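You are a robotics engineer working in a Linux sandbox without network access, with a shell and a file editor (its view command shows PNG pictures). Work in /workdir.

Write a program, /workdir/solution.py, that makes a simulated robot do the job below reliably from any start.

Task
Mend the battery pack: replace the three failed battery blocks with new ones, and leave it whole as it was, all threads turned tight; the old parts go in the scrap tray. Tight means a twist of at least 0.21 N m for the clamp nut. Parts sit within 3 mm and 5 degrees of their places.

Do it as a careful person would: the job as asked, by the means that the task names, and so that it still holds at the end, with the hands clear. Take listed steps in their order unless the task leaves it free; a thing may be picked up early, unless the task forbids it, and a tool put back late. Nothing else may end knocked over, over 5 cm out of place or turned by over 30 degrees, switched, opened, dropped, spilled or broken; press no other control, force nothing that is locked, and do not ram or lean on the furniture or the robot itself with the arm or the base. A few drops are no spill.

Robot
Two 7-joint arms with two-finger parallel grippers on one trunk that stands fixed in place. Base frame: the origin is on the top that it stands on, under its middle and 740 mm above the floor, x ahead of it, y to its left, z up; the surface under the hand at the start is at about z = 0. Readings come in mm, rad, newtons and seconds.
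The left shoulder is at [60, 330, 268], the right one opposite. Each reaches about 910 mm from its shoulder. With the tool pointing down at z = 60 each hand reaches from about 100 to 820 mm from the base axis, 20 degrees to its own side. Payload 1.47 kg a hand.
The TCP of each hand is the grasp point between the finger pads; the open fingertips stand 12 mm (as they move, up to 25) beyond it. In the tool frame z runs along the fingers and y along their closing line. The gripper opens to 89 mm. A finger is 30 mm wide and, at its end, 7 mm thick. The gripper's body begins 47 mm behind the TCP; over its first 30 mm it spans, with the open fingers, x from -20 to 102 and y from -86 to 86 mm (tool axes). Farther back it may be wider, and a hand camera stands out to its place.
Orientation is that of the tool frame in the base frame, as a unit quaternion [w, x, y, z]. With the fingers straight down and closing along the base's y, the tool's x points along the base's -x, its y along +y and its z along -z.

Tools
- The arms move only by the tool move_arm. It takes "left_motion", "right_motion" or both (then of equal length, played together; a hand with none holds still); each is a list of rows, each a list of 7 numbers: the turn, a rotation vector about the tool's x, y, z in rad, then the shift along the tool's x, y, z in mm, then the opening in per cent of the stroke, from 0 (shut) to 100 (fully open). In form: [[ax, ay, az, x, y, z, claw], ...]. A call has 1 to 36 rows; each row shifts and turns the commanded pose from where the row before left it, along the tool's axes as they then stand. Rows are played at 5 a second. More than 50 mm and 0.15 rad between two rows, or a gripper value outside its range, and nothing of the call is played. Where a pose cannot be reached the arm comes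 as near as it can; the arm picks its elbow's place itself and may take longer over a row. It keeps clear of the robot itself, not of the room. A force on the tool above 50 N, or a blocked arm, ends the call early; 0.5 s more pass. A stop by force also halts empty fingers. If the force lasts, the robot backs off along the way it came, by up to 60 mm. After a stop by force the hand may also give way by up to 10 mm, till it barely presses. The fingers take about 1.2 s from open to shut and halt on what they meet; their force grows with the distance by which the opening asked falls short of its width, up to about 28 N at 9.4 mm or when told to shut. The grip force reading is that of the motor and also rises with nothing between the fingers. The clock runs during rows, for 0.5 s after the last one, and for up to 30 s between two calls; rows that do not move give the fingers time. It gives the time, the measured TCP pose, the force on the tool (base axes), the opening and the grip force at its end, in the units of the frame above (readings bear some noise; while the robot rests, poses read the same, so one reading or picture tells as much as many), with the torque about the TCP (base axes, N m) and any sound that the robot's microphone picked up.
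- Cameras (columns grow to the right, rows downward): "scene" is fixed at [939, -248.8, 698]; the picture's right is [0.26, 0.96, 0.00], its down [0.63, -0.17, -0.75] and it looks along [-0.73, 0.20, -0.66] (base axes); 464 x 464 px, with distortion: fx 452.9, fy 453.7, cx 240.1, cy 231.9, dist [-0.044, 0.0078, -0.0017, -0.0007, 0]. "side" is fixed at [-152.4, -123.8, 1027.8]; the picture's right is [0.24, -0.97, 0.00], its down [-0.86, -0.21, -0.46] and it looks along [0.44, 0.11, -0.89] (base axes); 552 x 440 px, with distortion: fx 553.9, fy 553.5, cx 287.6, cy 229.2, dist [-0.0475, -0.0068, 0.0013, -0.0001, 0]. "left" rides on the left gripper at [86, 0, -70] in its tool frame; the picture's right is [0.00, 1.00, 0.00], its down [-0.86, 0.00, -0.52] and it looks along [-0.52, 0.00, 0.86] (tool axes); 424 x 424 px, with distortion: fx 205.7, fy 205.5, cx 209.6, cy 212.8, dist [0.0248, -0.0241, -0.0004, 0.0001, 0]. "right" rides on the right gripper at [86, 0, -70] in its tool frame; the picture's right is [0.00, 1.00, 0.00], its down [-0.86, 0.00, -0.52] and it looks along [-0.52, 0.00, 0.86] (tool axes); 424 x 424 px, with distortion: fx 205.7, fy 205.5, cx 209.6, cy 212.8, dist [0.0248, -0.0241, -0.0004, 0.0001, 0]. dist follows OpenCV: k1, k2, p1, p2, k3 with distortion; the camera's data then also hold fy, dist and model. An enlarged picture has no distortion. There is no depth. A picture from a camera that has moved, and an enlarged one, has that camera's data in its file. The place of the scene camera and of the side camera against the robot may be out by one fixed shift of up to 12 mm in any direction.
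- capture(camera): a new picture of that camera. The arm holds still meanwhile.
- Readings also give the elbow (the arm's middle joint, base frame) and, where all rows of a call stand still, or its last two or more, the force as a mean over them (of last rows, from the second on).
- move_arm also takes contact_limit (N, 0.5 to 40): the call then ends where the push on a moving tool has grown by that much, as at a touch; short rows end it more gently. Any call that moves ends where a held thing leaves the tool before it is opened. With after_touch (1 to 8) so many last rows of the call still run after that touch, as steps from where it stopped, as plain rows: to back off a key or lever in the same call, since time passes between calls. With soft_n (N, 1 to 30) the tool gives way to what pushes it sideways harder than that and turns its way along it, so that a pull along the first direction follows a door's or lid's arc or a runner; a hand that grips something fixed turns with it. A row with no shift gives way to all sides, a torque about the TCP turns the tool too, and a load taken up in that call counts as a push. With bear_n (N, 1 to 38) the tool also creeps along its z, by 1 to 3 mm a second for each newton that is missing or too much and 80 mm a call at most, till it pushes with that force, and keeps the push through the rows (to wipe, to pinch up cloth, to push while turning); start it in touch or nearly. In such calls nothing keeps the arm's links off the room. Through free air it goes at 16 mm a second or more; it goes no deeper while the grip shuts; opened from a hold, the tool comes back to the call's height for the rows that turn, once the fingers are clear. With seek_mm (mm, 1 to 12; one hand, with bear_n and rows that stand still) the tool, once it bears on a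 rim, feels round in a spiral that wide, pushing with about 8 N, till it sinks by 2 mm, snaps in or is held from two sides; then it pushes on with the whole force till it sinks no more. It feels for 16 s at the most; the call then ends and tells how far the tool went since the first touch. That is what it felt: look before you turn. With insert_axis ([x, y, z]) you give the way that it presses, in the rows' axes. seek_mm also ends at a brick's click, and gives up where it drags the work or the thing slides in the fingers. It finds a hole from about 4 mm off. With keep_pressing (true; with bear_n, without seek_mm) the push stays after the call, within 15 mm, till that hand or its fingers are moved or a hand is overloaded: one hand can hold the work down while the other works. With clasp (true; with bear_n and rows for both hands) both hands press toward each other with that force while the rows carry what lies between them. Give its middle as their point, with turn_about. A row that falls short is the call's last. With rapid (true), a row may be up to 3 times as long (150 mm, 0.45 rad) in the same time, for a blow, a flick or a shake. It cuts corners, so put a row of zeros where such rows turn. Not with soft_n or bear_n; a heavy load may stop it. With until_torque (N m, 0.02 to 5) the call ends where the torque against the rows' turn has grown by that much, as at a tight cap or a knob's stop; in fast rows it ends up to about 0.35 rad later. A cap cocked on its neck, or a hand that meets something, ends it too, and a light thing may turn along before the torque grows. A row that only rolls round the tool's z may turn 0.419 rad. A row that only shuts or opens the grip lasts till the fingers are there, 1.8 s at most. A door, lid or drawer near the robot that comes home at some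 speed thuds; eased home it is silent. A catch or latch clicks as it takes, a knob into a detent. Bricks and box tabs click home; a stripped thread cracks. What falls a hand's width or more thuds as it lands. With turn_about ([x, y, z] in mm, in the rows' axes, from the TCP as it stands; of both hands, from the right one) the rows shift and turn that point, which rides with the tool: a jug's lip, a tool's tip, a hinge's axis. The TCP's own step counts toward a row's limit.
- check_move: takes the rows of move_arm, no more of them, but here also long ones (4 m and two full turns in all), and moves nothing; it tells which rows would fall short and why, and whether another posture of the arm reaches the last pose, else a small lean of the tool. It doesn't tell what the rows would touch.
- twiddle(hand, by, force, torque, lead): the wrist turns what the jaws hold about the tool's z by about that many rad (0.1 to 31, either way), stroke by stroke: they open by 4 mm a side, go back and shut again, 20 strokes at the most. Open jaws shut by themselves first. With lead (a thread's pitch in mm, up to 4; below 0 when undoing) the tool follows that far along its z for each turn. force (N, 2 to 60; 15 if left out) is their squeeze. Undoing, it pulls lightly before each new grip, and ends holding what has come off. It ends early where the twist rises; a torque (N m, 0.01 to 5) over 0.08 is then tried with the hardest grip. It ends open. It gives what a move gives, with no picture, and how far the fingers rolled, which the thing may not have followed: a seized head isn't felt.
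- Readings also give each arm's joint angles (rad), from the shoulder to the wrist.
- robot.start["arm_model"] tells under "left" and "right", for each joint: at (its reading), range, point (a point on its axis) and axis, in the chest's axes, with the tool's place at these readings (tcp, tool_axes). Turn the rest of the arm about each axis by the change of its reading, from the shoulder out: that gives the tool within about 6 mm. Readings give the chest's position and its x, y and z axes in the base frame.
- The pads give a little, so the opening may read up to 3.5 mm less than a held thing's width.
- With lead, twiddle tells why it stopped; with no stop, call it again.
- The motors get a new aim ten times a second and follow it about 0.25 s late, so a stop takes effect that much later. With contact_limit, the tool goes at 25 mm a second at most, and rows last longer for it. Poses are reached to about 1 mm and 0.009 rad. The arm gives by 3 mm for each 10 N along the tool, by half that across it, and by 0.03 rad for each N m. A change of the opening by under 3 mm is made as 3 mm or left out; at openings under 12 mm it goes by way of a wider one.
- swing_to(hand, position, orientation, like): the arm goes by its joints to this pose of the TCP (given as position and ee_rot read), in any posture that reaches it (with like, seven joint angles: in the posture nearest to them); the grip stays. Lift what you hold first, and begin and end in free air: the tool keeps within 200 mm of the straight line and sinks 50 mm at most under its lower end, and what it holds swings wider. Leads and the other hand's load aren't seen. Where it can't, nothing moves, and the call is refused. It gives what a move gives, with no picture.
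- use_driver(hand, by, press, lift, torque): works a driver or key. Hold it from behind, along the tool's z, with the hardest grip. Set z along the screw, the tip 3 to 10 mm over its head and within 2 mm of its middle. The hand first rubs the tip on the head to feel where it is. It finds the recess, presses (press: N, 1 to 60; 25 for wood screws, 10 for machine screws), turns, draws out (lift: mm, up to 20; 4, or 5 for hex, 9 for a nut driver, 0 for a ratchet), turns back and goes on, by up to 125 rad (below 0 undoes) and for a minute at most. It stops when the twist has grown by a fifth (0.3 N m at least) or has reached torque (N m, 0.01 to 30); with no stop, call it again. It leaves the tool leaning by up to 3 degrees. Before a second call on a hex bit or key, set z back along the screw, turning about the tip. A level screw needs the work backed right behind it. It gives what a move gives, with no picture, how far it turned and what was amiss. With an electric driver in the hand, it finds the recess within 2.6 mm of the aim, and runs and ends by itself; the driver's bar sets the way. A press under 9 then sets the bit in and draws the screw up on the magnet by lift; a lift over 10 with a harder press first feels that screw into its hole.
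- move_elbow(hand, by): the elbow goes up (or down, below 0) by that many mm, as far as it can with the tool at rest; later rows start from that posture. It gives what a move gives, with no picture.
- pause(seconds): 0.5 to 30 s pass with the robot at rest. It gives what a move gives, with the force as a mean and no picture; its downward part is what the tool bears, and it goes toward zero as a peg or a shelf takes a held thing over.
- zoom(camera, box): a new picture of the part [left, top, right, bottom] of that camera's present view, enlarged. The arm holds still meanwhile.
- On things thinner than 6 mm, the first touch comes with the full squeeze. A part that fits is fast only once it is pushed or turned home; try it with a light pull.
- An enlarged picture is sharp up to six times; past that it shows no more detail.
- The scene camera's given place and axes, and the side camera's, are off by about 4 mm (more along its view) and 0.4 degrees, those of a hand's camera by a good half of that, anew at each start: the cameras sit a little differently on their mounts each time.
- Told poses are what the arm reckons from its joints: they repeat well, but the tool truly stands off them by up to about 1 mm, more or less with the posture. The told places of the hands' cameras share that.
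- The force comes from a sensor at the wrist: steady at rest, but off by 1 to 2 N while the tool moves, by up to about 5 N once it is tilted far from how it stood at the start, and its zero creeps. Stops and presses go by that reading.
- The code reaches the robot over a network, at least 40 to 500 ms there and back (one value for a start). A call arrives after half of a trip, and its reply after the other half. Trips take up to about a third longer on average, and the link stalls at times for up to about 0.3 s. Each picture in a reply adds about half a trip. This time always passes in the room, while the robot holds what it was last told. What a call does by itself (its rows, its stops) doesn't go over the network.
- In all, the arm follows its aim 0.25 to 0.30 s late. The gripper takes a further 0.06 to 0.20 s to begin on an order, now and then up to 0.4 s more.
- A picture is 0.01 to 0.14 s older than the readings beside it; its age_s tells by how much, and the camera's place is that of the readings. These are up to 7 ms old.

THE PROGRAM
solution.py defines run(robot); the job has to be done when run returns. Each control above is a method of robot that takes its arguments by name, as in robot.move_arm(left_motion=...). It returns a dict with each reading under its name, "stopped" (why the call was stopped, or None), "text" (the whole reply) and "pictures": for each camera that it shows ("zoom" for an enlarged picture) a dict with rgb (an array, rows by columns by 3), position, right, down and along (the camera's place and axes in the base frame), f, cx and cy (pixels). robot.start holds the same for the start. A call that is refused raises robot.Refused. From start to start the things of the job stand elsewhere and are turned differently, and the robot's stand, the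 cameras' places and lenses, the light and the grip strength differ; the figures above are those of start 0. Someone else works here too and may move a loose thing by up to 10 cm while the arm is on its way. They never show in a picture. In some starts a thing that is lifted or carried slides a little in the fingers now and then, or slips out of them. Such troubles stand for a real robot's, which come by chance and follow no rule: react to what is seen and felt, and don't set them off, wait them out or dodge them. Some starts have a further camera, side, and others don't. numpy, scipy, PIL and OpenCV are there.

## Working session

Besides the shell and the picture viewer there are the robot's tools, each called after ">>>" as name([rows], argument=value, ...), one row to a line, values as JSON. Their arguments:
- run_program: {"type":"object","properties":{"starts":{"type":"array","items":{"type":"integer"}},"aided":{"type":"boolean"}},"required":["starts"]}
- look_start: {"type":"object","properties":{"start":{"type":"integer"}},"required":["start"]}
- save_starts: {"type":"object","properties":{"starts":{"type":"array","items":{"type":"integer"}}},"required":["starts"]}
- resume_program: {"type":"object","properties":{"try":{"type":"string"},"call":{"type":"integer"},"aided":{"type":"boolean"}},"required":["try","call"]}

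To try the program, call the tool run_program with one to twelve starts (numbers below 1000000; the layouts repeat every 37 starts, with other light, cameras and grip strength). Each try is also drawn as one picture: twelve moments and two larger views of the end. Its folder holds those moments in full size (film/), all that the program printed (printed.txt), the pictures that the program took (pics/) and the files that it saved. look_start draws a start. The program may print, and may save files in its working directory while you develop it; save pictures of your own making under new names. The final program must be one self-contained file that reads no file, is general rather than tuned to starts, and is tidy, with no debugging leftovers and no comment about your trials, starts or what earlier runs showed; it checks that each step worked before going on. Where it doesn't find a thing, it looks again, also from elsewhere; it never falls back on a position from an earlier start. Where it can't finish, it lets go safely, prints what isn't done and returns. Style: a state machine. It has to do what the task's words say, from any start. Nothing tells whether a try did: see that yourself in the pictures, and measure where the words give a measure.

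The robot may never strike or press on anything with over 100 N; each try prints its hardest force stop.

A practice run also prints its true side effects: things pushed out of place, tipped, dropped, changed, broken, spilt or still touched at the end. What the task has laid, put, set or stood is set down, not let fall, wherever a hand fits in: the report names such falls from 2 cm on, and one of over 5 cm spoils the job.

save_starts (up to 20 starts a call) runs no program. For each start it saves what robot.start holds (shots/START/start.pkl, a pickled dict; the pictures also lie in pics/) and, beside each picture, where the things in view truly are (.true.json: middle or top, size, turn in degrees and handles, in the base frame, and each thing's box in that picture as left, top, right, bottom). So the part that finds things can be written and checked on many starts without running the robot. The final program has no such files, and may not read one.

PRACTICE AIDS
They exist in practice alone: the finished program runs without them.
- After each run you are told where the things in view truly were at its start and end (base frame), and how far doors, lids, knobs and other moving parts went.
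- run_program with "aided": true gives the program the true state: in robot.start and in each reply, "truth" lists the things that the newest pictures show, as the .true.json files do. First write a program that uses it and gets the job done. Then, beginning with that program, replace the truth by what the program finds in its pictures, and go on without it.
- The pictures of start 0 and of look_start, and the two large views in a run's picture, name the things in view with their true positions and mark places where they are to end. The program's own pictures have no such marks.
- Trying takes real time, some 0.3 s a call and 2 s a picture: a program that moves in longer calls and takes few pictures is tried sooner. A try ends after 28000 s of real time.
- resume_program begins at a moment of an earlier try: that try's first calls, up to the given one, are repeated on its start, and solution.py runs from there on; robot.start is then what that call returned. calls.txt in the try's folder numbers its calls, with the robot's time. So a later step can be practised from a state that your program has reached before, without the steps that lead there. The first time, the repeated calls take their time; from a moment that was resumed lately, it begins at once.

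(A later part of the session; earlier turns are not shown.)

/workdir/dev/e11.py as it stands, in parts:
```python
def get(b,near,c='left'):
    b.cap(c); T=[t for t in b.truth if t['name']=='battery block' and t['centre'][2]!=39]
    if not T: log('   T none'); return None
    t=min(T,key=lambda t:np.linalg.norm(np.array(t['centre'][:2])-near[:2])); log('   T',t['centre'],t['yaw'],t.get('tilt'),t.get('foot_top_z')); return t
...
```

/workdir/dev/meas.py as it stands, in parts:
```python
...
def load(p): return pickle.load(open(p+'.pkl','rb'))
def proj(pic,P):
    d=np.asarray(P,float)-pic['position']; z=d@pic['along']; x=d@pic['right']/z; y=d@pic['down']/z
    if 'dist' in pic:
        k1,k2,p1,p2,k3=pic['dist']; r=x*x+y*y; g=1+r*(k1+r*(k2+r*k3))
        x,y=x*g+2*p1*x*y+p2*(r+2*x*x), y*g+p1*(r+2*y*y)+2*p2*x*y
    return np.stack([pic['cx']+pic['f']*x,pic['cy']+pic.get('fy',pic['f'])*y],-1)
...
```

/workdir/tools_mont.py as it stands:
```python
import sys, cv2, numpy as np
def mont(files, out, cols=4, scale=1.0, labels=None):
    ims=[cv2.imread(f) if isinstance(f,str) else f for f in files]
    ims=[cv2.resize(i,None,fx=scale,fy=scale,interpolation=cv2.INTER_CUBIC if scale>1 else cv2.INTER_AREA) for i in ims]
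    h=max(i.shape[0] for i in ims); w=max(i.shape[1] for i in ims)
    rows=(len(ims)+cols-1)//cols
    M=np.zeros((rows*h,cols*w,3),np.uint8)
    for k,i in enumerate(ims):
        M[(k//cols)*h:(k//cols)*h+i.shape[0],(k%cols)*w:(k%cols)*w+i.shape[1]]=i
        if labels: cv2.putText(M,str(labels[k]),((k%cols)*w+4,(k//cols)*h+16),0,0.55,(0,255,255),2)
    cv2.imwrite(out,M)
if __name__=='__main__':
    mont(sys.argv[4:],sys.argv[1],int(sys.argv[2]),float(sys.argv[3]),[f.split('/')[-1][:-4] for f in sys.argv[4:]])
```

```bash
cd /workdir; grep -A2 "tighten" runs/010_start1/log.txt | grep -E "rest|T clamp" | sed -e "s/\['stops so far[^]]*\]//" -e 's/ dr\[[^]]*\]//' | paste - - | awk '{$1=$1};1' | cut -c1-190; cat > dev/col.py <<'EOF'
import sys; sys.path.insert(0,'dev')
from meas import *
import glob
np.set_printoptions(precision=2,suppress=True,linewidth=200)
def col(pic,P):
    uv=proj(pic,np.array(P,float)); out=[]
    for u,v in np.atleast_2d(uv):
        u,v=int(round(u)),int(round(v))
        if 1<=u<423 and 1<=v<423: out.append(pic['rgb'][v-1:v+2,u-1:u+2].reshape(-1,3).mean(0))
    return np.median(out,0).round().astype(int) if out else None
for s in (0,2,3,5,7,8,10,12,13,16,18,19):
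  for h in ('left','right'):
    d=f'runs/008_start{s}/'; T=pickle.load(open(d+'truth.pkl','rb')); c=np.array([t for t in T if t['name']=='clamp bar'][0]['centre']); c[2]=0
    p=load(d+f'cal{h}2'); o=load(d+('ovL0' if h=='left' else 'ovR0'))
    f=lambda *a:col(p,c+np.array(a))
    print(s,h[0],'red',f([38,50,85],[38,-50,85]),'blk',f([-38,50,85],[-38,-50,85]),'yel',f([0,50,92],[0,-50,92]),'grn',f([20,-21,68],[-20,-21,68],[20,-63,68],[-20,63,68]),'org',f([20,21,68],[-20,21,68],[20,-105,68],[20,105,68]),'tab',np.median(o['rgb'][60:120,120:300].reshape(-1,3),0).astype(int),'body',np.median(o['rgb'][412:420,150:270].reshape(-1,3),0).astype(int))
EOF
python dev/col.py
```

```text
546.5 l rest p[364.3 179.8 123.7] yaw-0.2 dp[-0.01 -0.21 1.24] F[-2.18, -0.37, 3.1] T[-0.26, 0.02, 0.0] w27.5 g28.0 T clamp nut [364.0, 180.0, 97.0] 95.0 0 [82.0, 113.0]
556.8 l rest p[363.7 180. 121.8] yaw-0.2 dp[-0.7 -0.7 0.34] F[-1.64, -1.78, 2.8] T[-0.04, 0.05, 0.01] w28.1 g28.2 T clamp nut [365.0, 180.0, 97.0] -175.0 0 [82.0, 112.0]
566.4 l rest p[363.7 179.8 120.3] yaw-0.2 dp[-0.6 -0.7 0.14] F[-1.88, -2.76, 0.01] T[-0.18, 0.07, 0.01] w27.5 g27.8 T clamp nut [364.0, 180.0, 96.0] -85.0 0 [81.0, 111.0]
576.2 l rest p[364.4 179.8 119.2] yaw0.2 dp[ 0.2 -0.2 0.14] F[-0.3, 0.92, -0.38] T[-0.17, -0.12, -0.04] w27.5 g27.6 T clamp nut [365.0, 180.0, 95.0] 5.0 0 [80.0, 110.0]
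586.3 l rest p[364.3 179.9 117.7] yaw0.2 dp[-0.1 -0.1 -0.06] F[-0.06, 0.34, -0.23] T[-0.02, 0.02, -0.04] w27.5 g28.1 T clamp nut [365.0, 180.0, 94.0] 95.0 0 [79.0, 109.0]
596.2 l rest p[364. 180. 116.4] yaw-0.2 dp[-0.21 -0.3 0.04] F[-2.18, -2.67, 0.36] T[0.03, 0.17, 0.0] w27.5 g27.8 T clamp nut [365.0, 180.0, 93.0] -175.0 0 [78.0, 108.0]
606.3 l rest p[364.2 179.9 115.2] yaw0.5 dp[-0.2 -0.41 0.04] F[-0.36, -0.55, 0.08] T[-0.08, -0.12, -0.03] w27.5 g28.0 T clamp nut [365.0, 180.0, 92.0] -84.0 0 [77.0, 107.0]
616.3 l rest p[364.4 179.8 114. ] yaw0.3 dp[ 0.1 -0. -0.26] F[-0.41, 0.61, -0.15] T[0.15, -0.02, -0.03] w27.5 g27.8 T clamp nut [365.0, 180.0, 91.0] 6.0 0 [76.0, 106.0]
625.8 l rest p[364.5 180.6 113.5] yaw79.6 dp[0. 0. 0.] F[-0.24, -2.11, 0.24] T[0.06, -0.11, -0.21] w27.2 g27.6 T clamp nut [365.0, 180.0, 90.0] -177.0 0 [75.0, 105.0]
0 l red [161  71  70] blk [82 86 88] yel [167 145  62] grn [42 80 46] org [132  67  36] tab [ 77 103  93] body [172 177 180]
0 r red [206  84  80] blk [111 115 117] yel [223 195  96] grn [ 75 134  82] org [195 115  66] tab [85 90 81] body [199 206 207]
2 l red [162  67  64] blk [73 76 79] yel [168 145  60] grn [37 68 39] org [128  64  35] tab [67 93 83] body [171 175 178]
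2 r red [218  74  66] blk [110 104 103] yel [236 193  82] grn [ 70 115  66] org [189  94  51] tab [75 94 79] body [213 202 195]
3 l red [202  96  93] blk [108 112 114] yel [205 179  84] grn [ 56 101  60] org [164  88  51] tab [ 99 132 119] body [200 206 213]
3 r red [212  87  78] blk [112 117 115] yel [229 203  94] grn [ 79 140  83] org [203 121  67] tab [ 89 117 100] body [162 167 164]
5 l red [170  74  73] blk [81 81 85] yel [178 150  65] grn [43 79 45] org [133  65  36] tab [ 85 111 100] body [187 186 191]
5 r red [184  70  66] blk [ 94  98 103] yel [200 177  84] grn [ 59 109  66] org [158  89  50] tab [73 71 65] body [180 185 189]
7 l red [180  81  78] blk [86 91 93] yel [188 167  73] grn [40 76 43] org [143  75  41] tab [ 78 108  97] body [192 201 204]
7 r red [194  77  74] blk [ 98 105 110] yel [210 188  90] grn [ 63 115  70] org [166  94  54] tab [77 78 72] body [190 199 204]
8 l red [197  82  78] blk [84 86 89] yel [204 175  71] grn [48 86 49] org [153  74  41] tab [71 97 85] body [165 167 165]
8 r red [185  68  64] blk [ 93  99 103] yel [207 183  82] grn [ 54 101  60] org [156  83  47] tab [ 72 100  89] body [203 212 215]
10 l red [176  80  85] blk [ 78  90 102] yel [184 172  81] grn [40 84 53] org [135  75  47] tab [ 65 102  99] body [154 171 185]
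10 r red [202  97 101] blk [106 118 131] yel [210 195 109] grn [ 64 122  83] org [160  96  64] tab [64 95 91] body [184 201 217]
12 l red [174  75  66] blk [85 84 78] yel [180 151  56] grn [45 77 41] org [146  72  35] tab [70 92 74] body [121 125 113]
12 r red [175  68  61] blk [94 99 96] yel [194 172  78] grn [ 62 112  64] org [166  95  51] tab [77 76 66] body [185 194 190]
13 l red [242 100  91] blk [118 117 116] yel [249 211  85] grn [ 63 109  61] org [192  97  52] tab [111 144 123] body [239 238 233]
13 r red [196  73  66] blk [106 105 104] yel [216 183  82] grn [ 64 110  63] org [173  92  50] tab [ 89 114  97] body [218 216 211]
16 l red [174  77  73] blk [85 89 90] yel [180 159  70] grn [40 76 43] org [141  73  39] tab [ 87 119 105] body [183 191 194]
16 r red [195  78  75] blk [102 109 113] yel [215 194  92] grn [ 69 128  79] org [182 108  63] tab [ 80 107  97] body [211 221 227]
18 l red [194  78  72] blk [103 100 100] yel [207 173  68] grn [ 60 101  58] org [161  78  42] tab [ 89 112  97] body [194 191 187]
18 r red [167  63  62] blk [89 93 98] yel [186 164  77] grn [ 56 104  62] org [158  88  50] tab [67 88 79] body [182 189 195]
19 l red [175  77  75] blk [82 86 88] yel [183 161  69] grn [42 80 45] org [142  74  41] tab [ 76 105  94] body [166 172 175]
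19 r red [221  85  78] blk [117 120 121] yel [237 208  97] grn [ 73 127  76] org [195 108  61] tab [ 86 112  98] body [193 194 193]
```

```bash
mkdir -p /workdir/src; cd /workdir; cat > src/a_geom.py <<'EOF'
"""Mends the battery pack: nuts, clamp bar and bus bars off, failed blocks out, new ones in, all back on."""
from collections import namedtuple

import cv2
import numpy as np
from scipy.ndimage import distance_transform_edt
from scipy.optimize import least_squares
from scipy.spatial.transform import Rotation


# ---------------------------------------------------------------- geometry (mm, degrees, 4 x 4 poses)

def pose(x=0.0, y=0.0, z=0.0, yaw=0.0, pitch=0.0, roll=0.0):
    T = np.eye(4)
    T[:3, :3] = Rotation.from_euler('ZYX', [yaw, pitch, roll], degrees=True).as_matrix()
    T[:3, 3] = x, y, z
    return T


def twist(v):
    """The pose made of a shift (mm) and a rotation vector (degrees)."""
    T = np.eye(4)
    T[:3, :3] = cv2.Rodrigues(np.radians(np.asarray(v[3:], float)))[0]
    T[:3, 3] = v[:3]
    return T


def untwist(T):
    return np.r_[T[:3, 3], Rotation.from_matrix(T[:3, :3]).as_rotvec(degrees=True)]


def apply(T, points):
    return np.asarray(points, float) @ T[:3, :3].T + T[:3, 3]


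def wrap(angle, period=360.0):
    return (angle + period / 2) % period - period / 2


def heading(T):
    """Yaw of a thing or of the tool, read from its y axis, which stays level when it pitches."""
    return np.degrees(np.arctan2(-T[0, 1], T[1, 1]))


def raised(T, dz):
    return pose(z=dz) @ T


def box(x, y, z):
    """Corners of a box, from a pair of limits for each axis."""
    return np.unique([[a, b, c] for a in x for b in y for c in z], axis=0).astype(float)


def patch(x, y, z, length, width):
    return box((x - length / 2, x + length / 2), (y - width / 2, y + width / 2), (z, z))


def rings(x, y, *levels):
    """Points on circles round one upright axis, each given as (height, radius)."""
    a = np.linspace(0, 2 * np.pi, 24, endpoint=False)
    return np.vstack([np.c_[x + r * np.cos(a), y + r * np.sin(a), np.full(len(a), z)] for z, r in levels])


inv = np.linalg.inv
DOWN = pose(pitch=180)

EOF
cat > src/c_vision.py <<'EOF'

# ---------------------------------------------------------------- seeing

# Mixes of R, G and B in which a material is brighter than what lies round it.
CHANNELS = {'red': (1, -1, 0), 'yellow': (0.6, 0.4, -1), 'green': (-0.5, 1, -0.5), 'white': (0, 0.5, 0.5),
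            'orange': (1, 0, -1), 'brass': (1, 0, -0.4), 'hole': (-1, 0, 0), 'black': (1, -1.7, 0.7)}


def ramp(value, low, high):
    return np.clip((value - low) / (high - low), 0, 1)


def materials(rgb):
    """How much each pixel looks like each material, from 0 to 1."""
    r, g, b = np.moveaxis(cv2.GaussianBlur(rgb, (0, 0), 0.6) + 4.0, -1, 0)
    warm, sunny, bright = (r - g) / (r + g), (g - b) / (g + b), (r + g + b) / 3
    leafy = (g - (r + b) / 2) / bright
    plain = ramp(leafy, 0.12, 0.07) * ramp(abs(warm), 0.16, 0.1) * ramp(abs(sunny), 0.16, 0.1)
    glare = ramp(np.minimum(r, g), 215, 240) * ramp(sunny, 0.0, 0.03)
    return {'red': ramp(warm, 0.1, 0.22) * ramp(sunny, 0.19, 0.11),
            'orange': ramp(warm, 0.11, 0.19) * ramp(sunny, 0.1, 0.17),
            'yellow': np.maximum(ramp(sunny, 0.1, 0.22) * ramp(warm, -0.09, -0.03) * ramp(warm, 0.26, 0.16), glare),
            'green': ramp(leafy, 0.3, 0.42) * ramp(warm, -0.05, -0.12),
            'table': ramp(leafy, 0.06, 0.12) * ramp(leafy, 0.45, 0.33) * ramp(warm, -0.02, -0.06),
            'black': plain * ramp(bright, 170, 130),
            'white': plain * ramp(bright, 95, 125)}


class View:
    """A picture with its camera's place, and the solids that hide parts of the scene in it."""

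    def __init__(self, picture, mount=np.eye(4), cover=()):
        self.rgb = picture['rgb'].astype(np.float32)
        self.focal = np.array([picture['f'], picture.get('fy', picture['f'])])
        self.centre = np.array([picture['cx'], picture['cy']])
        self.dist = picture.get('dist', [0.0] * 5)
        self.told = np.eye(4)
        self.told[:3, :3] = Rotation.from_matrix(np.c_[picture['right'], picture['down'], picture['along']]).as_matrix()
        self.told[:3, 3] = picture['position']
        self.camera = self.told @ mount
        self.open = np.ones(self.rgb.shape[:2], np.float32)
        self.cache = {}
        for solid in cover:
            self.hide(solid)

    def hide(self, solid):
        corners = self.project(solid)[0].clip(-5000, 5000).round().astype(np.int32)
        cv2.fillConvexPoly(self.open, cv2.convexHull(corners), 0)

    def project(self, points, camera=None):
        """Pixels of points in the base frame, and the mm that a pixel spans at each."""
        camera = self.camera if camera is None else camera
        local = (np.asarray(points, float) - camera[:3, 3]) @ camera[:3, :3]
        depth = np.maximum(local[..., 2], 5.0)
        x, y = local[..., 0] / depth, local[..., 1] / depth
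        k1, k2, p1, p2, k3 = self.dist
        r2 = np.minimum(x * x + y * y, 2.2)
        gain = 1 + r2 * (k1 + r2 * (k2 + r2 * k3))
        bent = np.stack([x * gain + 2 * p1 * x * y + p2 * (r2 + 2 * x * x),
                         y * gain + 2 * p2 * x * y + p1 * (r2 + 2 * y * y)], -1)
        return self.centre + self.focal * bent, depth / self.focal[0]

    def layer(self, name):
        if name not in self.cache:
            self.cache[name] = cv2.GaussianBlur(self.rgb @ np.float32(CHANNELS[name]), (0, 0), 0.9)
        return self.cache[name]

    def material(self, name):
        if 'materials' not in self.cache:
            self.cache['materials'] = materials(self.rgb)
        return self.cache['materials'][name]

    @staticmethod
    def sample(image, pixels):
        pixels = np.atleast_3d(pixels.T).T.astype(np.float32) if pixels.ndim == 2 else pixels.astype(np.float32)
        return cv2.remap(image, pixels[..., 0], pixels[..., 1], cv2.INTER_LINEAR, borderValue=0)


def mosaic(views, names, points):
    """The materials at a grid of points, as a mean over the views that show them, and where any does."""
    sums, total = {name: 0.0 for name in names}, 0.0
    for view in views:
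        pixels, size = view.project(points)
        weight = view.sample(view.open, pixels) / np.float32(size) ** 2
        total = total + weight
        for name in names:
            sums[name] = sums[name] + weight * view.sample(view.material(name), pixels)
    return {name: sums[name] / np.maximum(total, 1e-6) for name in names}, np.float32(total > 1e-3)


def grid(centre, half, step, z):
    axes = [c + np.arange(-round(h / step), round(h / step) + 1) * step for c, h in zip(centre, half)]
    return np.stack([*np.meshgrid(*axes, indexing='ij'), np.full([len(a) for a in axes], float(z))], -1)


def detect(views, model, centre, half, step=2.0, z=0.0, count=1):
    """The likeliest upright poses of a model in a window of the table, as (score, pose), best first."""
    reach = max(np.hypot(abs(x) + a / 2, abs(y) + b / 2) for _, x, y, a, b, _ in model.pattern)
    points = grid(centre, np.add(half, reach), step, z + model.face)
    maps, seen = mosaic(views, {p[0] for p in model.pattern}, points)
    offsets = grid((0, 0), (reach, reach), step, 0)
    best, best_yaw = np.full(seen.shape, -9.0), np.zeros(seen.shape)
    for yaw in np.arange(0, model.period, min(10.0, np.degrees(7 / reach))):
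        local = offsets @ pose(yaw=yaw)[:3, :3]
        score = 0.0
        for name, x, y, a, b, weight in model.pattern:
            inside = np.float32(ramp(a / 2 - abs(local[..., 0] - x), -step / 2, step / 2)
                                * ramp(b / 2 - abs(local[..., 1] - y), -step / 2, step / 2))
            inside /= inside.sum()
            shown = cv2.filter2D(seen, -1, inside, borderType=cv2.BORDER_CONSTANT)
            found = cv2.filter2D(maps[name], -1, inside, borderType=cv2.BORDER_CONSTANT)
            score = score + weight * found / (0.3 + 0.7 * shown)
        best_yaw[score > best] = yaw
        best = np.maximum(best, score)
    best[(abs(points[..., :2] - centre) > half).any(-1)] = -9.0
    hits = []
    for _ in range(count):
        at = np.unravel_index(best.argmax(), best.shape)
        T = pose(*points[at][:2], z, best_yaw[at])
        hits.append((best[at], T))
        best[(abs(apply(inv(T), points)[..., :2]) < np.array(model.size[:2]) * 0.8).all(-1)] = -9.0
    return hits


def find_edges(view, camera, model, T, span):
    """Looks for the outline of each mark within span mm of where the pose T puts it.

    Gives the model points, the pixels found for them, the outline's normals and weights, and the number tried.
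    """
    found, tried = [], 0
    for channel, points in model.marks:
        pixels = view.project(apply(T, points), camera)[0]
        hull = cv2.convexHull(pixels.astype(np.float32), returnPoints=False)[:, 0]
        start, end = hull, np.roll(hull, -1)
        side = pixels[end] - pixels[start]
        length = np.linalg.norm(side, axis=1) + 1e-9
        number = int(np.clip(length.sum() / 3, 8, 64))
        way = (np.arange(number) + 0.5) / number * length.sum()
        k = np.searchsorted(np.cumsum(length), way)
        share = 1 - (np.cumsum(length)[k] - way) / length[k]
        local = points[start[k]] + share[:, None] * (points[end[k]] - points[start[k]])
        at, size = view.project(apply(T, local), camera)
        normal = np.c_[side[k, 1], -side[k, 0]] / length[k, None]
        normal *= np.sign((normal * (at - pixels.mean(0))).sum(1))[:, None]
        limit = np.maximum(span / size, 2.5)
        steps = np.linspace(-1, 1, 41) * limit[:, None]
        line = at[:, None] + steps[..., None] * normal[:, None]
        usable = view.sample(view.open, at[:, None] + np.array([[-3], [0], [3]]) * normal[:, None]).min(1) > 0.99
        layer = view.layer(channel)
        fall = view.sample(layer, line - normal[:, None]) - view.sample(layer, line + normal[:, None])
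        fall *= view.sample(view.open, line) > 0.99
        peak = (fall * (1 - 0.5 * np.linspace(-1, 1, 41) ** 2)).argmax(1)
        rows = np.arange(number)
        near = (abs(steps - steps[rows, peak, None]) < np.maximum(2.0, limit / 19)[:, None])
        top = (fall * near).max(1)
        mass = near * np.maximum(fall - 0.6 * top[:, None], 0) + 1e-9
        shift = (mass * steps).sum(1) / mass.sum(1)
        good = usable & (top > 7) & (peak > 0) & (peak < 40)
        weight = np.sqrt(8 / number) * ramp(top, 0, 25) / (0.15 + 0.3 * size)
        tried += usable.sum()
        found.append(np.c_[local, at + shift[:, None] * normal, normal * size[:, None], weight][good])
    return np.vstack(found), tried


def fit(views, model, T, spread, spans=(5, 3, 1.5, 1), mount_spread=None):
    """Fits a pose to the outlines in the views; spread is how far each of its six freedoms may be off.

    With mount_spread the error in the camera's mount is fitted too.
    Gives the pose, the share of the outline that was found there, and the mount's correction.
    """
    spread = np.r_[spread, mount_spread if mount_spread is not None else []]
    x = np.zeros(len(spread))

    def unpack(x):
        values = x * spread
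        mount = twist(values[6:]) if len(x) > 6 else np.eye(4)
        return T @ twist(values[:6]), mount

    def misses(x, edges):
        thing, mount = unpack(x)
        return [((view.project(apply(thing, e[:, :3]), view.camera @ mount)[0] - e[:, 3:5]) * e[:, 5:7]).sum(1)
                for view, e in zip(views, edges)]

    def cost(x, edges, soft):
        miss = np.concatenate(misses(x, edges))
        weight = np.concatenate([e[:, 7] for e in edges])
        return np.r_[weight * soft * np.sign(miss) * np.sqrt(np.log1p((miss / soft) ** 2)), x]

    for span in spans:
        thing, mount = unpack(x)
        edges, tried = zip(*[find_edges(view, view.camera @ mount, model, thing, span) for view in views])
        x = least_squares(cost, x, args=(edges, span / 4), max_nfev=15).x
    limits = np.concatenate([0.45 + 0.5 * np.linalg.norm(e[:, 5:7], axis=1) for e in edges])
    quality = (abs(np.concatenate(misses(x, edges))) < limits).sum() / max(sum(tried), 16)
    return (*unpack(x), quality)

EOF
cat > dev/viz.py <<'EOF'
import sys,pickle,glob
sys.path.insert(0,'/workdir')
import numpy as np, cv2
np.set_printoptions(precision=2,suppress=True,linewidth=200)
from tools_mont import mont
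G={}
for f in sorted(glob.glob('/workdir/src/[a-c]_*.py')): exec(compile(open(f).read(),f,'exec'),globals())
def load(p): return pickle.load(open(p+'.pkl','rb'))
def toolof(pic,h):
    q=pic['last'][h+'_ee_rot']; T=np.eye(4); T[:3,:3]=Rotation.from_quat([*q[1:],q[0]]).as_matrix(); T[:3,3]=pic['last'][h+'_position']; return T
def mkview(pic,h,mount=np.eye(4)):
    T=toolof(pic,h); return View(pic,mount,[apply(T,s) for s in gripper_solids(pic['last'][h+'_width'])])
def draw(view,items,s=2,camera=None,edges=None):
    im=cv2.resize(view.rgb[:,:,::-1].astype(np.uint8),None,fx=s,fy=s,interpolation=cv2.INTER_CUBIC)
    m=cv2.resize(view.open,None,fx=s,fy=s,interpolation=cv2.INTER_NEAREST)<0.5
    im[m]=(im[m]*0.7+np.array([70,0,40])).astype(np.uint8)
    for model,T in items:
        for ch,p in model.marks:
            uv=(view.project(apply(T,p),camera)[0].clip(-3000,3000)+0.5)*s-0.5
            cv2.polylines(im,[cv2.convexHull((uv*16).astype(np.int32))],True,(255,255,0),1,cv2.LINE_AA,4)
    if edges is not None:
        for e in edges: cv2.circle(im,tuple((((e[3:5]+0.5)*s-0.5)*16).astype(int)),16,(255,0,255),-1,cv2.LINE_AA,4)
    return im
EOF
python tools_mont.py tmp/m1.png 4 1.0 runs/006_start1/{pack0,pack1,pock0,pock1}.png runs/007_start1/{bars2,bars4,nut0,finger_side}.png
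```

```text
(no output)
```

View /workdir/tmp/m1.png

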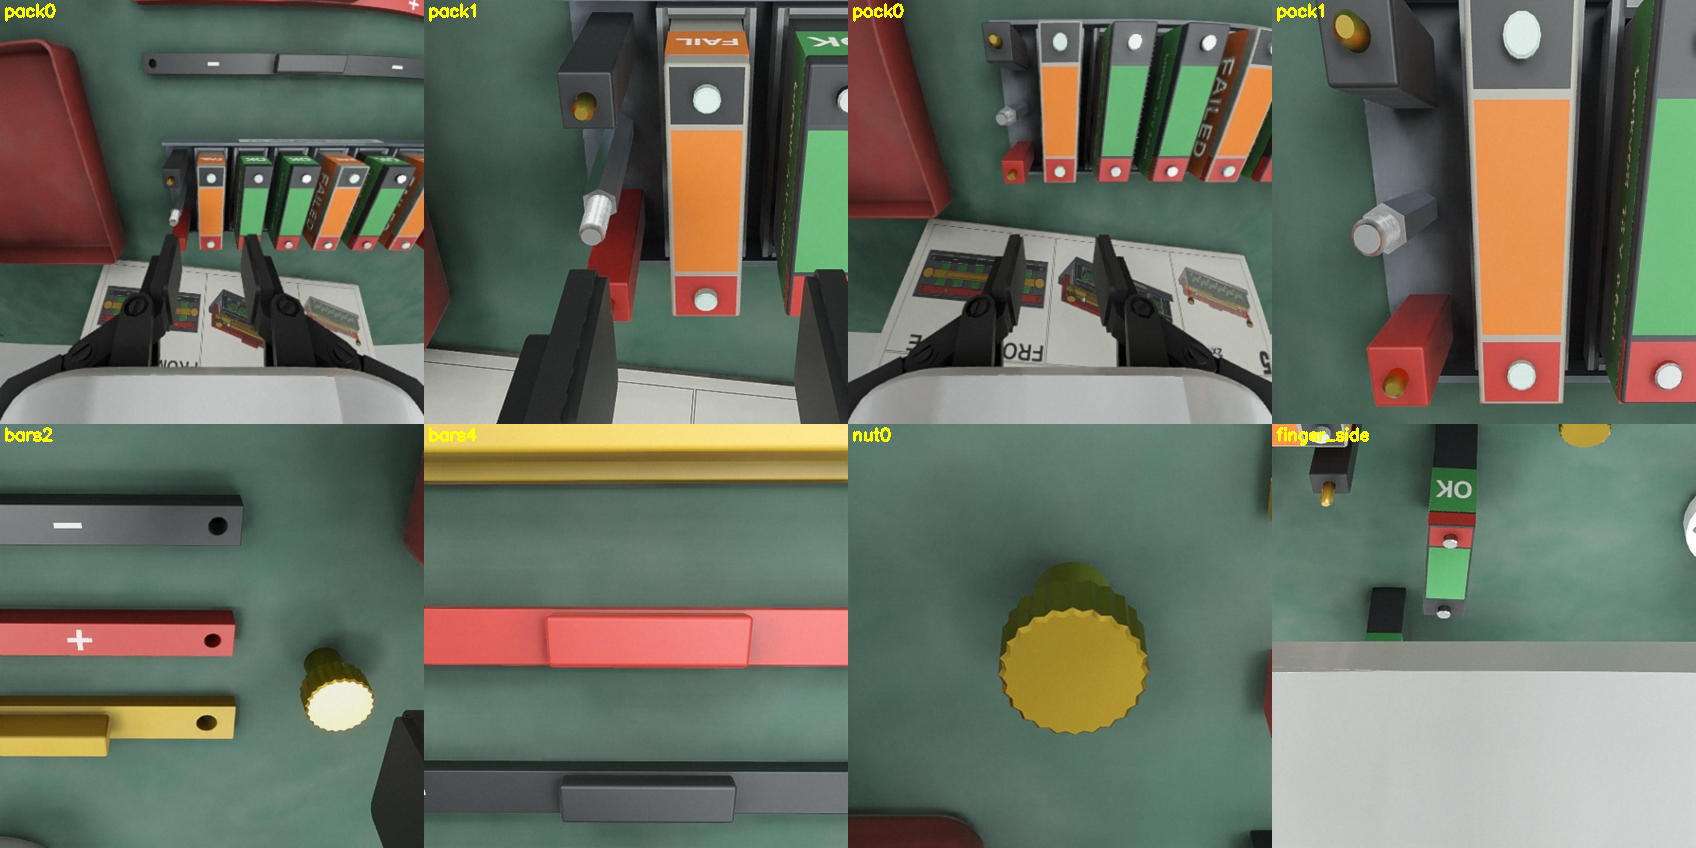

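```bash
cd /workdir; cat > src/b_models.py <<'EOF'

# ---------------------------------------------------------------- the parts

# A part's frame stands on its foot; x runs along it, toward the red end or side.
# size: its extent; marks: convex outlines to fit, by channel; pattern: rectangles (material, x, y, length,
# width, weight) seen from above at the height face; period: the turn after which it looks the same.
Model = namedtuple('Model', 'size marks pattern face period')

SLOTS = (-105, -63, -21, 21, 63, 105)
STUD, RAIL = 140, 38
FLOOR, BLOCK_TOP, BAR_SEAT, NUT_SEAT, STUD_TOP, PIN_TOP = 6, 68, 72, 75.5, 86, 82
BAR_BODY = 12
PITCH = 1.25


def placed(marks, T):
    return [(channel, apply(T, points)) for channel, points in marks]


def block_model(label):
    marks = [(label, patch(0, 0, 62, 54, 22)), ('red', patch(38, 0, 62, 18, 22))]
    marks += [('white', rings(x, 0, (66, 4))) for x in (-RAIL, RAIL)]
    pattern = [(label, 0, 0, 54, 20, 0.4), ('red', 38, 0, 18, 20, 0.6), ('red', 38, 0, 44, 46, -0.45),
               ('black', -38, 0, 18, 20, 0.2)]
    return Model((96, 25, 66), marks, pattern, 62, 360)


def bus_bar_model(colour):
    marks = [('white', patch(x, 0, BAR_BODY, 10, 2.4)) for x in (-85, 85)]
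    if colour == 'red':
        marks += [('white', patch(x, 0, BAR_BODY, 2.4, 10)) for x in (-85, 85)]
    marks += [(colour, box((-149, 149), (-8, 8), (0, BAR_BODY)))]
    marks += [('hole', rings(x, 0, (BAR_BODY, 3.5))) for x in (-STUD, STUD)]
    pattern = [(colour, 0, 0, 298, 14, 1.25), (colour, 0, 0, 330, 56, -1.0)]
    return Model((298, 16, 24), marks, pattern, BAR_BODY, 180)


NEW_BLOCK, FAILED_BLOCK = block_model('green'), block_model('orange')
RED_BAR, BLACK_BAR = bus_bar_model('red'), bus_bar_model('black')
CLAMP_BAR = Model((306, 20, 24),
                  [('yellow', box((-153, 153), (-10, 10), (0, 8))), ('brass', patch(0, 0, 24, 190, 12))]
                  + [('hole', rings(x, 0, (8, 4.7))) for x in (-STUD, STUD)],
                  [('yellow', 0, 0, 306, 16, 1.25), ('yellow', 0, 0, 340, 64, -1.0)], 10, 180)
NUT = Model((28, 28, 30), [('brass', rings(0, 0, (30, 13.5)))],
            [('yellow', 0, 0, 22, 22, 1.25), ('yellow', 0, 0, 64, 64, -1.3)], 30, 1)
TRAY = Model((240, 200, 40), [('red', box((-120, 120), (-100, 100), (40, 40)))],
             [('red', 0, 0, 240, 200, 2.6), ('red', 0, 0, 300, 260, -2.6)], 30, 180)

# Where the parts sit on the pack.
SEATS = {'red bar': pose(RAIL, 0, BAR_SEAT, 90), 'black bar': pose(-RAIL, 0, BAR_SEAT, 90),
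         'clamp bar': pose(0, 0, BLOCK_TOP, 90)}
WHOLE_PACK = Model((116, 312, 106),
                   [m for name, bar in (('red bar', RED_BAR), ('black bar', BLACK_BAR))
                    for m in placed(bar.marks, SEATS[name]) if m[0] == 'white'],
                   [('red', RAIL, 0, 14, 298, 0.45), ('black', -RAIL, 0, 14, 298, 0.15), ('yellow', 0, 0, 16, 306, 0.5),
                    ('red', 0, 0, 14, 298, -0.3), ('yellow', 0, 0, 100, 360, -0.3)], 86, 360)


def fingertip(opening):
    """How far the fingertips stand beyond the TCP."""
    return 25 - 13 * (max(opening - 20, 0) / 69) ** 2


def gripper_solids(opening):
    """The fingers, their links and the body, as convex solids in the tool frame."""
    half, tip = opening / 2, fingertip(opening)
    solids = [box((-22, 36), (-50, 50), (-100, -62))]
    for side in (-1, 1):
        solids.append(np.r_[box((-16, 16), (side * (half - 0.7), side * (half + 8)), (tip + 1, tip + 1)),
                            box((-16, 16), (side * (half - 0.7), side * (half + 16)), (tip - 45, tip - 8))])
        solids.append(np.r_[box((-19, 19), (side * half, side * (half + 26)), (tip - 55, tip - 38)),
                            box((-19, 19), (side * 8, side * (55 + 0.4 * half)), (-70, -60))])
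    return solids

EOF
cat > dev/t1.py <<'EOF'
import sys; sys.path.insert(0,'dev')
from viz import *
import time
ims=[]
for s in map(int,sys.argv[1:]):
    d=f'runs/008_start{s}/'; TR=pickle.load(open(d+'truth.pkl','rb'))
    ov=[mkview(load(d+n),h) for n,h in (('ovL0','left'),('ovR0','right'),('ovL1','left'),('ovR1','right'))]
    t0=time.time(); hits=detect(ov,WHOLE_PACK,(380,0),(250,350),4,count=2); t1=time.time()
    c=[t for t in TR if t['name']=='clamp bar'][0]['centre']
    P=hits[0][1]
    print(s,'pack',[round(float(h[0]),2) for h in hits],P[:2,3]-c[:2],heading(P),round(t1-t0,1))
    hits=detect(ov,TRAY,(350,-200),(250,450),5,count=2); print('  tray',[round(float(h[0]),2) for h in hits],hits[0][1][:2,3]-c[:2]+[20,330],heading(hits[0][1]))
    t0=time.time(); hits=detect(ov,NEW_BLOCK,(330,100),(330,600),3,count=7); t1=time.time()
    tb=[t for t in TR if t['name']=='battery block']
    out=[]
    for sc,T in hits:
        t=min(tb,key=lambda t:np.linalg.norm(t['centre'][:2]-T[:2,3]))
        out.append(f"{sc:.2f}:{np.linalg.norm(t['centre'][:2]-T[:2,3]):.0f}/{wrap(heading(T)-t['yaw']-90):.0f}")
    print('  blocks',out,round(t1-t0,1))
    for h in ('left','right'):
        vs=[mkview(load(d+f'cal{h}{k}'),h) for k in range(5)]
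        t0=time.time()
        T=detect(vs[:1],WHOLE_PACK,P[:2,3],(20,20),2)[0][1]
        T,_,q0=fit(vs[:1],WHOLE_PACK,T,[5,5,3,.5,.5,2],(6,3,1.5))
        T2,M,q=fit(vs,WHOLE_PACK,T,[5,5,3,.3,.3,2],(8,5,3,1.5,1),[3,3,3,.3,.3,.3])
        print('  ',h[0],'q %.2f %.2f'%(q0,q),'pack',untwist(T2)-[*c[:2],0,0,0,0],'mount',untwist(M),round(time.time()-t0,1))
        if not ims: ims=[draw(v,[(WHOLE_PACK,T2)],1,v.camera@M) for v in vs]+[draw(v,[],1) for v in ov[:3]]
mont(ims,'tmp/m1.png',4)
EOF
python dev/t1.py 0 2 3 5 7 8 10 12 13 16 18 19
```

```text
0 pack [0.94, 0.33] [-3. -2.] -0.0 3.6
  tray [0.93, 0.12] [ 0. -5.] 179.83017551563043
  blocks ['0.94:4/-1', '0.94:4/-1', '0.88:6/1', '0.65:2/0', '0.60:8/0', '0.58:19/19', '0.55:85/0'] 2.5
   l q 0.90 0.93 pack [-0.84  0.09  4.3  -0.03  0.16 -0.41] mount [-0.49 -1.57 -0.36 -0.48  0.22  0.14] 4.3
   r q 0.86 0.93 pack [ 0.07 -0.66  0.7  -0.12  0.01 -0.24] mount [ 1.04  0.07  0.13  0.01 -0.05 -0.06] 4.4
2 pack [0.98, 0.33] [-1.  0.] -0.0 3.5
  tray [0.92, 0.13] [0. 0.] 179.83017551563043
  blocks ['0.96:4/1', '0.95:2/-2', '0.94:1/-2', '0.63:6/0', '0.61:4/0', '0.61:4/0', '0.61:20/-33'] 2.5
   l q 0.84 0.90 pack [ 1.   -0.17  3.5   0.13 -0.2   0.21] mount [ 0.37  0.28  0.45 -0.14  0.07  0.04] 4.4
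   r q 0.86 0.94 pack [-0.64 -0.82 -1.54 -0.09 -0.04 -0.14] mount [-1.23 -1.91 -1.43  0.07  0.01  0.02] 4.3
3 pack [0.98, 0.33] [-5. -2.] -0.0 3.5
  tray [0.92, 0.13] [0. 0.] 179.83017551563043
  blocks ['0.91:8/2', '0.91:6/-3', '0.87:6/-3', '0.65:29/33', '0.64:5/0', '0.63:4/0', '0.62:4/0'] 2.5
   l q 0.90 0.93 pack [-0.65  0.22 -2.51 -0.04  0.1   0.01] mount [-0.    1.11  0.57 -0.07  0.31  0.18] 4.5
   r q 0.84 0.91 pack [0.28 0.19 0.73 0.01 0.05 0.15] mount [-1.63  2.24  1.59 -0.02 -0.08 -0.02] 4.5
5 pack [0.98, 0.34] [1. 4.] -0.0 3.7
  tray [0.91, 0.14] [0. 0.] 179.83017551563043
  blocks ['0.95:6/-0', '0.93:7/-3', '0.67:3/8', '0.66:4/0', '0.66:7/6', '0.64:4/0', '0.60:24/-23'] 2.6
   l q 0.88 0.93 pack [ 0.64 -0.56  1.16  0.01 -0.05 -0.07] mount [-2.    0.65 -0.11  0.34 -0.29 -0.13] 4.6
   r q 0.88 0.93 pack [ 0.3   0.02  1.89  0.07  0.05 -0.15] mount [-1.97  1.54  1.07  0.07 -0.01  0.01] 4.4
7 pack [0.98, 0.34] [ 1. -4.] -0.0 3.6
  tray [0.91, 0.14] [0. 5.] 179.83017551563043
  blocks ['0.95:5/1', '0.93:6/-0', '0.91:4/-3', '0.68:27/31', '0.64:4/0', '0.63:7/6', '0.63:7/6'] 2.5
   l q 0.84 0.92 pack [ 0.18  0.02 -0.05  0.02 -0.07  0.13] mount [ 1.74 -3.25 -1.8  -0.22  0.13  0.04] 4.5
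   r q 0.84 0.91 pack [ 0.07  0.69 -0.46 -0.05 -0.18  0.01] mount [-2.09 -0.41 -0.13 -0.08 -0.17 -0.07] 4.5
8 pack [0.98, 0.33] [-5.  0.] -0.0 3.5
  tray [0.92, 0.13] [0. 0.] 179.83017551563043
  blocks ['0.93:1/0', '0.92:1/-2', '0.81:5/1', '0.57:11/0', '0.56:8/0', '0.56:4/0', '0.53:10/-10'] 2.4
   l q 0.88 0.92 pack [ 0.75  0.75  5.84 -0.04  0.01  0.06] mount [-0.52  1.31  0.87  0.05  0.27  0.17] 4.3
   r q 0.86 0.94 pack [0.31 1.4  2.15 0.11 0.03 0.07] mount [ 0.4   2.    1.49 -0.23 -0.06 -0.03] 4.4
10 pack [0.98, 0.33] [-1.  0.] -0.0 3.5
  tray [0.93, 0.14] [0. 0.] 179.83017551563043
  blocks ['0.89:5/-3', '0.88:3/3', '0.80:2/0', '0.64:6/0', '0.64:4/-4', '0.63:4/0', '0.56:19/6'] 2.4
   l q 0.88 0.94 pack [ 0.44  0.64 -0.07 -0.01  0.09 -0.03] mount [ 0.12 -4.27 -2.4  -0.1  -0.05 -0.04] 4.5
   r q 0.72 0.69 pack [-0.56  0.32 -0.69  0.23  0.23  0.05] mount [-2.48  1.07  0.45  0.09  0.08  0.1 ] 4.8
12 pack [0.94, 0.34] [-3.  0.] -0.0 3.7
  tray [0.91, 0.12] [0. 0.] 179.83017551563043
  blocks ['0.93:1/0', '0.93:0/-1', '0.78:3/-1', '0.61:3/0', '0.61:6/0', '0.58:6/0', '0.56:22/-32'] 2.5
   l q 0.88 0.93 pack [ 0.02  0.28  7.11 -0.06  0.03  0.16] mount [0.15 2.13 1.18 0.26 0.12 0.06] 4.7
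   r q 0.86 0.92 pack [ 0.08  0.44  1.14  0.07 -0.34  0.12] mount [ 0.84 -0.12 -0.01 -0.23 -0.04 -0.04] 4.6
13 pack [0.96, 0.34] [-1.  0.] -0.0 3.7
  tray [0.92, 0.11] [0. 0.] 179.83017551563043
  blocks ['0.95:1/-1', '0.94:2/2', '0.92:2/0', '0.61:2/0', '0.61:1/0', '0.60:2/0', '0.55:22/-31'] 2.5
   l q 0.84 0.91 pack [ 0.07 -0.54  0.78 -0.02 -0.05  0.04] mount [ 0.79 -0.81 -0.45  0.02 -0.06 -0.04] 4.6
   r q 0.86 0.94 pack [ 0.6  -0.8   0.19 -0.06 -0.06  0.08] mount [-0.99 -1.31 -0.24 -0.37 -0.07 -0.03] 4.6
16 pack [0.99, 0.34] [-1.  0.] -0.0 3.6
  tray [0.88, 0.12] [0. 0.] -0.0
  blocks ['0.91:3/-1', '0.90:2/1', '0.88:1/1', '0.67:3/0', '0.66:1/0', '0.66:6/0', '0.56:22/-34'] 2.5
   l q 0.84 0.92 pack [-0.11  0.14 -1.28  0.06 -0.02 -0.  ] mount [-1.71 -0.75 -0.46 -0.22  0.06  0.06] 4.6
   r q 0.78 0.90 pack [-0.    0.73  2.35 -0.   -0.04  0.15] mount [-1.66  0.07  0.07 -0.03  0.05  0.06] 4.7
18 pack [0.96, 0.33] [-3.  2.] -0.0 3.8
  tray [0.91, 0.14] [0. 0.] -0.0
  blocks ['0.94:3/5', '0.91:1/-2', '0.91:3/1', '0.72:0/-4', '0.64:6/0', '0.63:6/6', '0.57:15/0'] 2.6
   l q 0.88 0.92 pack [ 0.2   0.13  5.97 -0.02  0.1   0.22] mount [-0.31  2.28  1.6   0.04  0.    0.01] 4.8
   r q 0.86 0.92 pack [-0.11  0.31 -4.15  0.03 -0.13  0.03] mount [-2.16 -0.4  -0.3  -0.29  0.1   0.1 ] 4.8
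19 pack [0.97, 0.33] [-5. -2.] -0.0 3.8
  tray [0.91, 0.13] [ 0. -5.] 179.83017551563043
  blocks ['0.90:6/3', '0.90:4/-2', '0.88:3/0', '0.67:2/-4', '0.66:3/0', '0.64:2/0', '0.58:24/32'] 2.5
   l q 0.88 0.93 pack [-0.45 -0.4  -4.14 -0.08  0.23 -0.08] mount [-0.59  1.54  1.08 -0.1   0.05  0.04] 4.7
   r q 0.84 0.93 pack [ 0.05 -0.33  2.45 -0.19 -0.   -0.22] mount [ 0.42  1.02  1.03 -0.25 -0.02 -0.03] 4.6
```

View /workdir/tmp/m1.png

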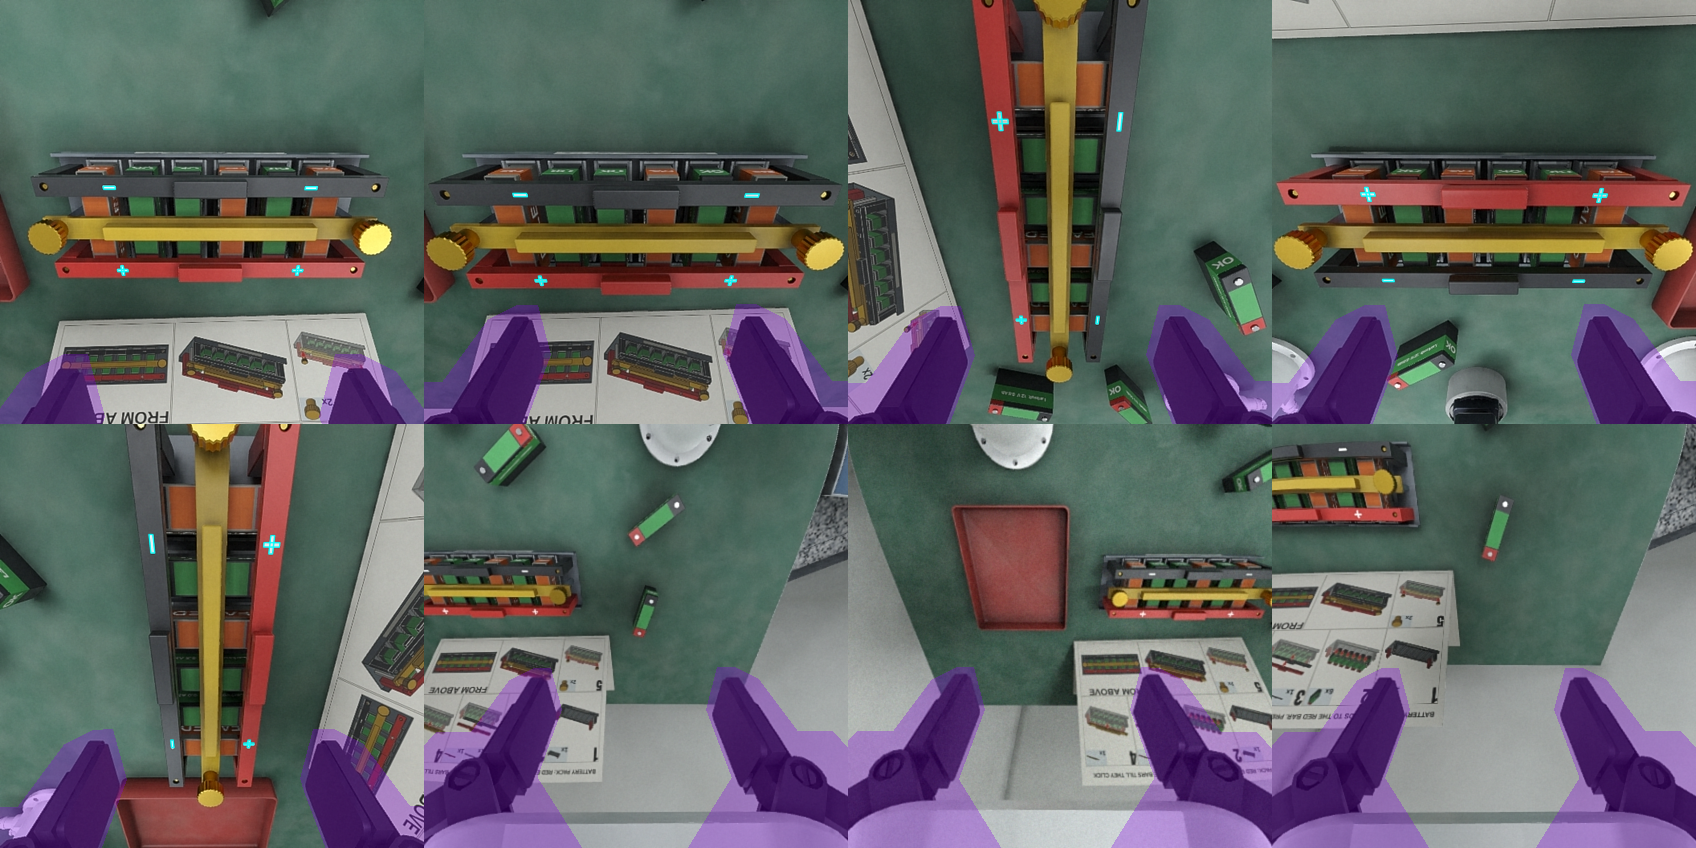

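```bash
cd /workdir; python - <<'EOF'
import re
s=open('src/c_vision.py').read()
i=s.index('def fit(')
s=s[:i]+'''def fit(views, model, T, spread, spans=(5, 3, 1.5, 1), mount_spread=()):
    """Fits a pose to the outlines in the views; spread is how far each of its six freedoms may be off.

    With mount_spread the error in the camera's mount is fitted too.
    Gives the pose, the mount's correction, and the share of the outline that was found where they put it.
    """
    spread = np.r_[spread, mount_spread]
    x, unit = np.zeros(len(spread)), np.eye(len(spread))

    def unpack(x):
        values = np.r_[x * spread, np.zeros(6)]
        return T @ twist(values[:6]), twist(values[6:12])

    def misses(x):
        thing, mount = unpack(x)
        pixels = np.vstack([view.project(apply(thing, e[:, :3]), view.camera @ mount)[0]
                            for view, e in zip(views, edges)])
        return ((pixels - every[:, 3:5]) * every[:, 5:7]).sum(1)

    for span in spans:
        thing, mount = unpack(x)
        edges, tried = zip(*[find_edges(view, view.camera @ mount, model, thing, span) for view in views])
        every = np.vstack(edges)
        miss = misses(x)
        slope = np.stack([(misses(x + 0.01 * e) - miss) / 0.01 for e in unit], 1)
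        step = np.zeros(len(x))
        for soft in np.geomspace(span, span / 4, 10):
            weight = every[:, 7] ** 2 / (1 + ((miss + slope @ step) / soft) ** 2) ** 2
            step = -np.linalg.solve(slope.T * weight @ slope + unit, slope.T * weight @ miss + x)
        x = x + step
    agree = abs(misses(x)) < 0.45 + 0.5 * np.linalg.norm(every[:, 5:7], axis=1)
    return (*unpack(x), agree.sum() / max(sum(tried), 16))

'''
s=s.replace("""        pixels = np.atleast_3d(pixels.T).T.astype(np.float32) if pixels.ndim == 2 else pixels.astype(np.float32)
""","""        pixels = pixels.astype(np.float32)
""")
open('src/c_vision.py','w').write(s)
s=open('src/a_geom.py').read().replace("from scipy.optimize import least_squares\n",""); open('src/a_geom.py','w').write(s)
EOF
cat > dev/t2.py <<'EOF'
import sys; sys.path.insert(0,'dev')
from viz import *
import time
marks={'handle':[('red',patch(38,0,96,14,60))],'rib':[('brass',patch(0,0,92,12,190))],'nutL':[('brass',rings(0,140,(105.5,13.5)))],'nutR':[('brass',rings(0,-140,(105.5,13.5)))],
 'redbody':placed([('red',box((-149,149),(-8,8),(0,BAR_BODY)))],SEATS['red bar']),'holes':placed([m for m in RED_BAR.marks if m[0]=='hole'],SEATS['red bar']),
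 'labels':[('orange',patch(0,u,68,54,22)) for u in (105,21,-105)]+[('green',patch(0,u,68,54,22)) for u in (63,-21,-63)]}
res={k:[] for k in marks}; R=[]
for s in (0,2,3,5,7,8,10,12,13,16,18,19):
    d=f'runs/008_start{s}/'; TR=pickle.load(open(d+'truth.pkl','rb'))
    c=[t for t in TR if t['name']=='clamp bar'][0]['centre']
    for h in ('left','right'):
        vs=[mkview(load(d+f'cal{h}{k}'),h) for k in range(5)]
        t0=time.time()
        T=detect(vs[:1],WHOLE_PACK,c[:2],(20,20),3)[0][1]
        T,M,q0=fit(vs[:1],WHOLE_PACK,T,[5,5,.01,.01,.01,2],(6,3,1.5),[3,3,6,.3,.3,.3])
        for v in vs: v.camera=v.told@M
        T2,M2,q=fit(vs,WHOLE_PACK,T,[5,5,.01,.15,.15,2],(8,5,3,1.5,1),[3,3,3,.3,.3,.3]); M=M@M2
        for v in vs: v.camera=v.told@M
        e=untwist(T2)-[*c[:2],0,0,0,0]; R.append(np.r_[e,untwist(M),q])
        if s in (0,10): print(s,h[0],'q %.2f %.2f'%(q0,q),'pack',e,'mount',untwist(M),round(time.time()-t0,1))
        for k,m in marks.items():
            X,_,q=fit(vs,Model(None,m,None,0,0),T2,[2,2,3,.01,.01,.01],(3,1.5,1)); res[k].append(np.r_[untwist(inv(T2)@X)[:3],q])
R=np.array(R); print('mean',R.mean(0)); print('std',R.std(0))
for k,v in res.items(): print(k,np.median(v,0),np.std(v,0))
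EOF
python dev/t2.py
```

```text
0 l q 0.88 0.93 pack [-0.7   0.13  0.   -0.01  0.07 -0.41] mount [-0.49 -3.61  3.19 -0.45  0.23  0.13] 2.6
0 r q 0.86 0.92 pack [ 0.11 -0.57  0.   -0.06 -0.   -0.22] mount [ 1.02 -0.28  0.71  0.01 -0.06 -0.06] 2.6
10 l q 0.88 0.94 pack [ 0.48  0.65  0.   -0.    0.05 -0.01] mount [ 0.09 -4.11 -2.45 -0.07 -0.05 -0.04] 2.6
10 r q 0.70 0.67 pack [-0.07  0.01 -0.   -0.05  0.03  0.04] mount [-1.61  1.1  -0.59 -0.04 -0.06 -0.  ] 2.6
mean [ 0.06  0.09  0.   -0.    0.01  0.01 -0.57 -0.42  1.05 -0.07  0.02  0.02  0.91]
std [0.39 0.53 0.   0.04 0.04 0.15 1.14 1.81 2.98 0.18 0.13 0.07 0.05]
handle [-0.02 -0.01 -0.85  0.93] [0.07 0.15 0.21 0.04]
rib [-0.07 -0.28 -1.    0.96] [0.07 0.28 0.29 0.02]
nutL [ 0.07  0.14 -0.61  0.97] [0.15 0.2  0.38 0.03]
nutR [-0.15  0.09 -0.41  0.92] [0.17 0.21 0.28 0.04]
redbody [-0.    0.   -0.01  0.68] [0.06 0.15 0.34 0.02]
holes [-0.07 -0.09 -0.46  0.85] [0.07 0.11 0.34 0.04]
labels [ 0.08 -0.05 -0.19  0.61] [0.11 0.05 0.36 0.01]
```

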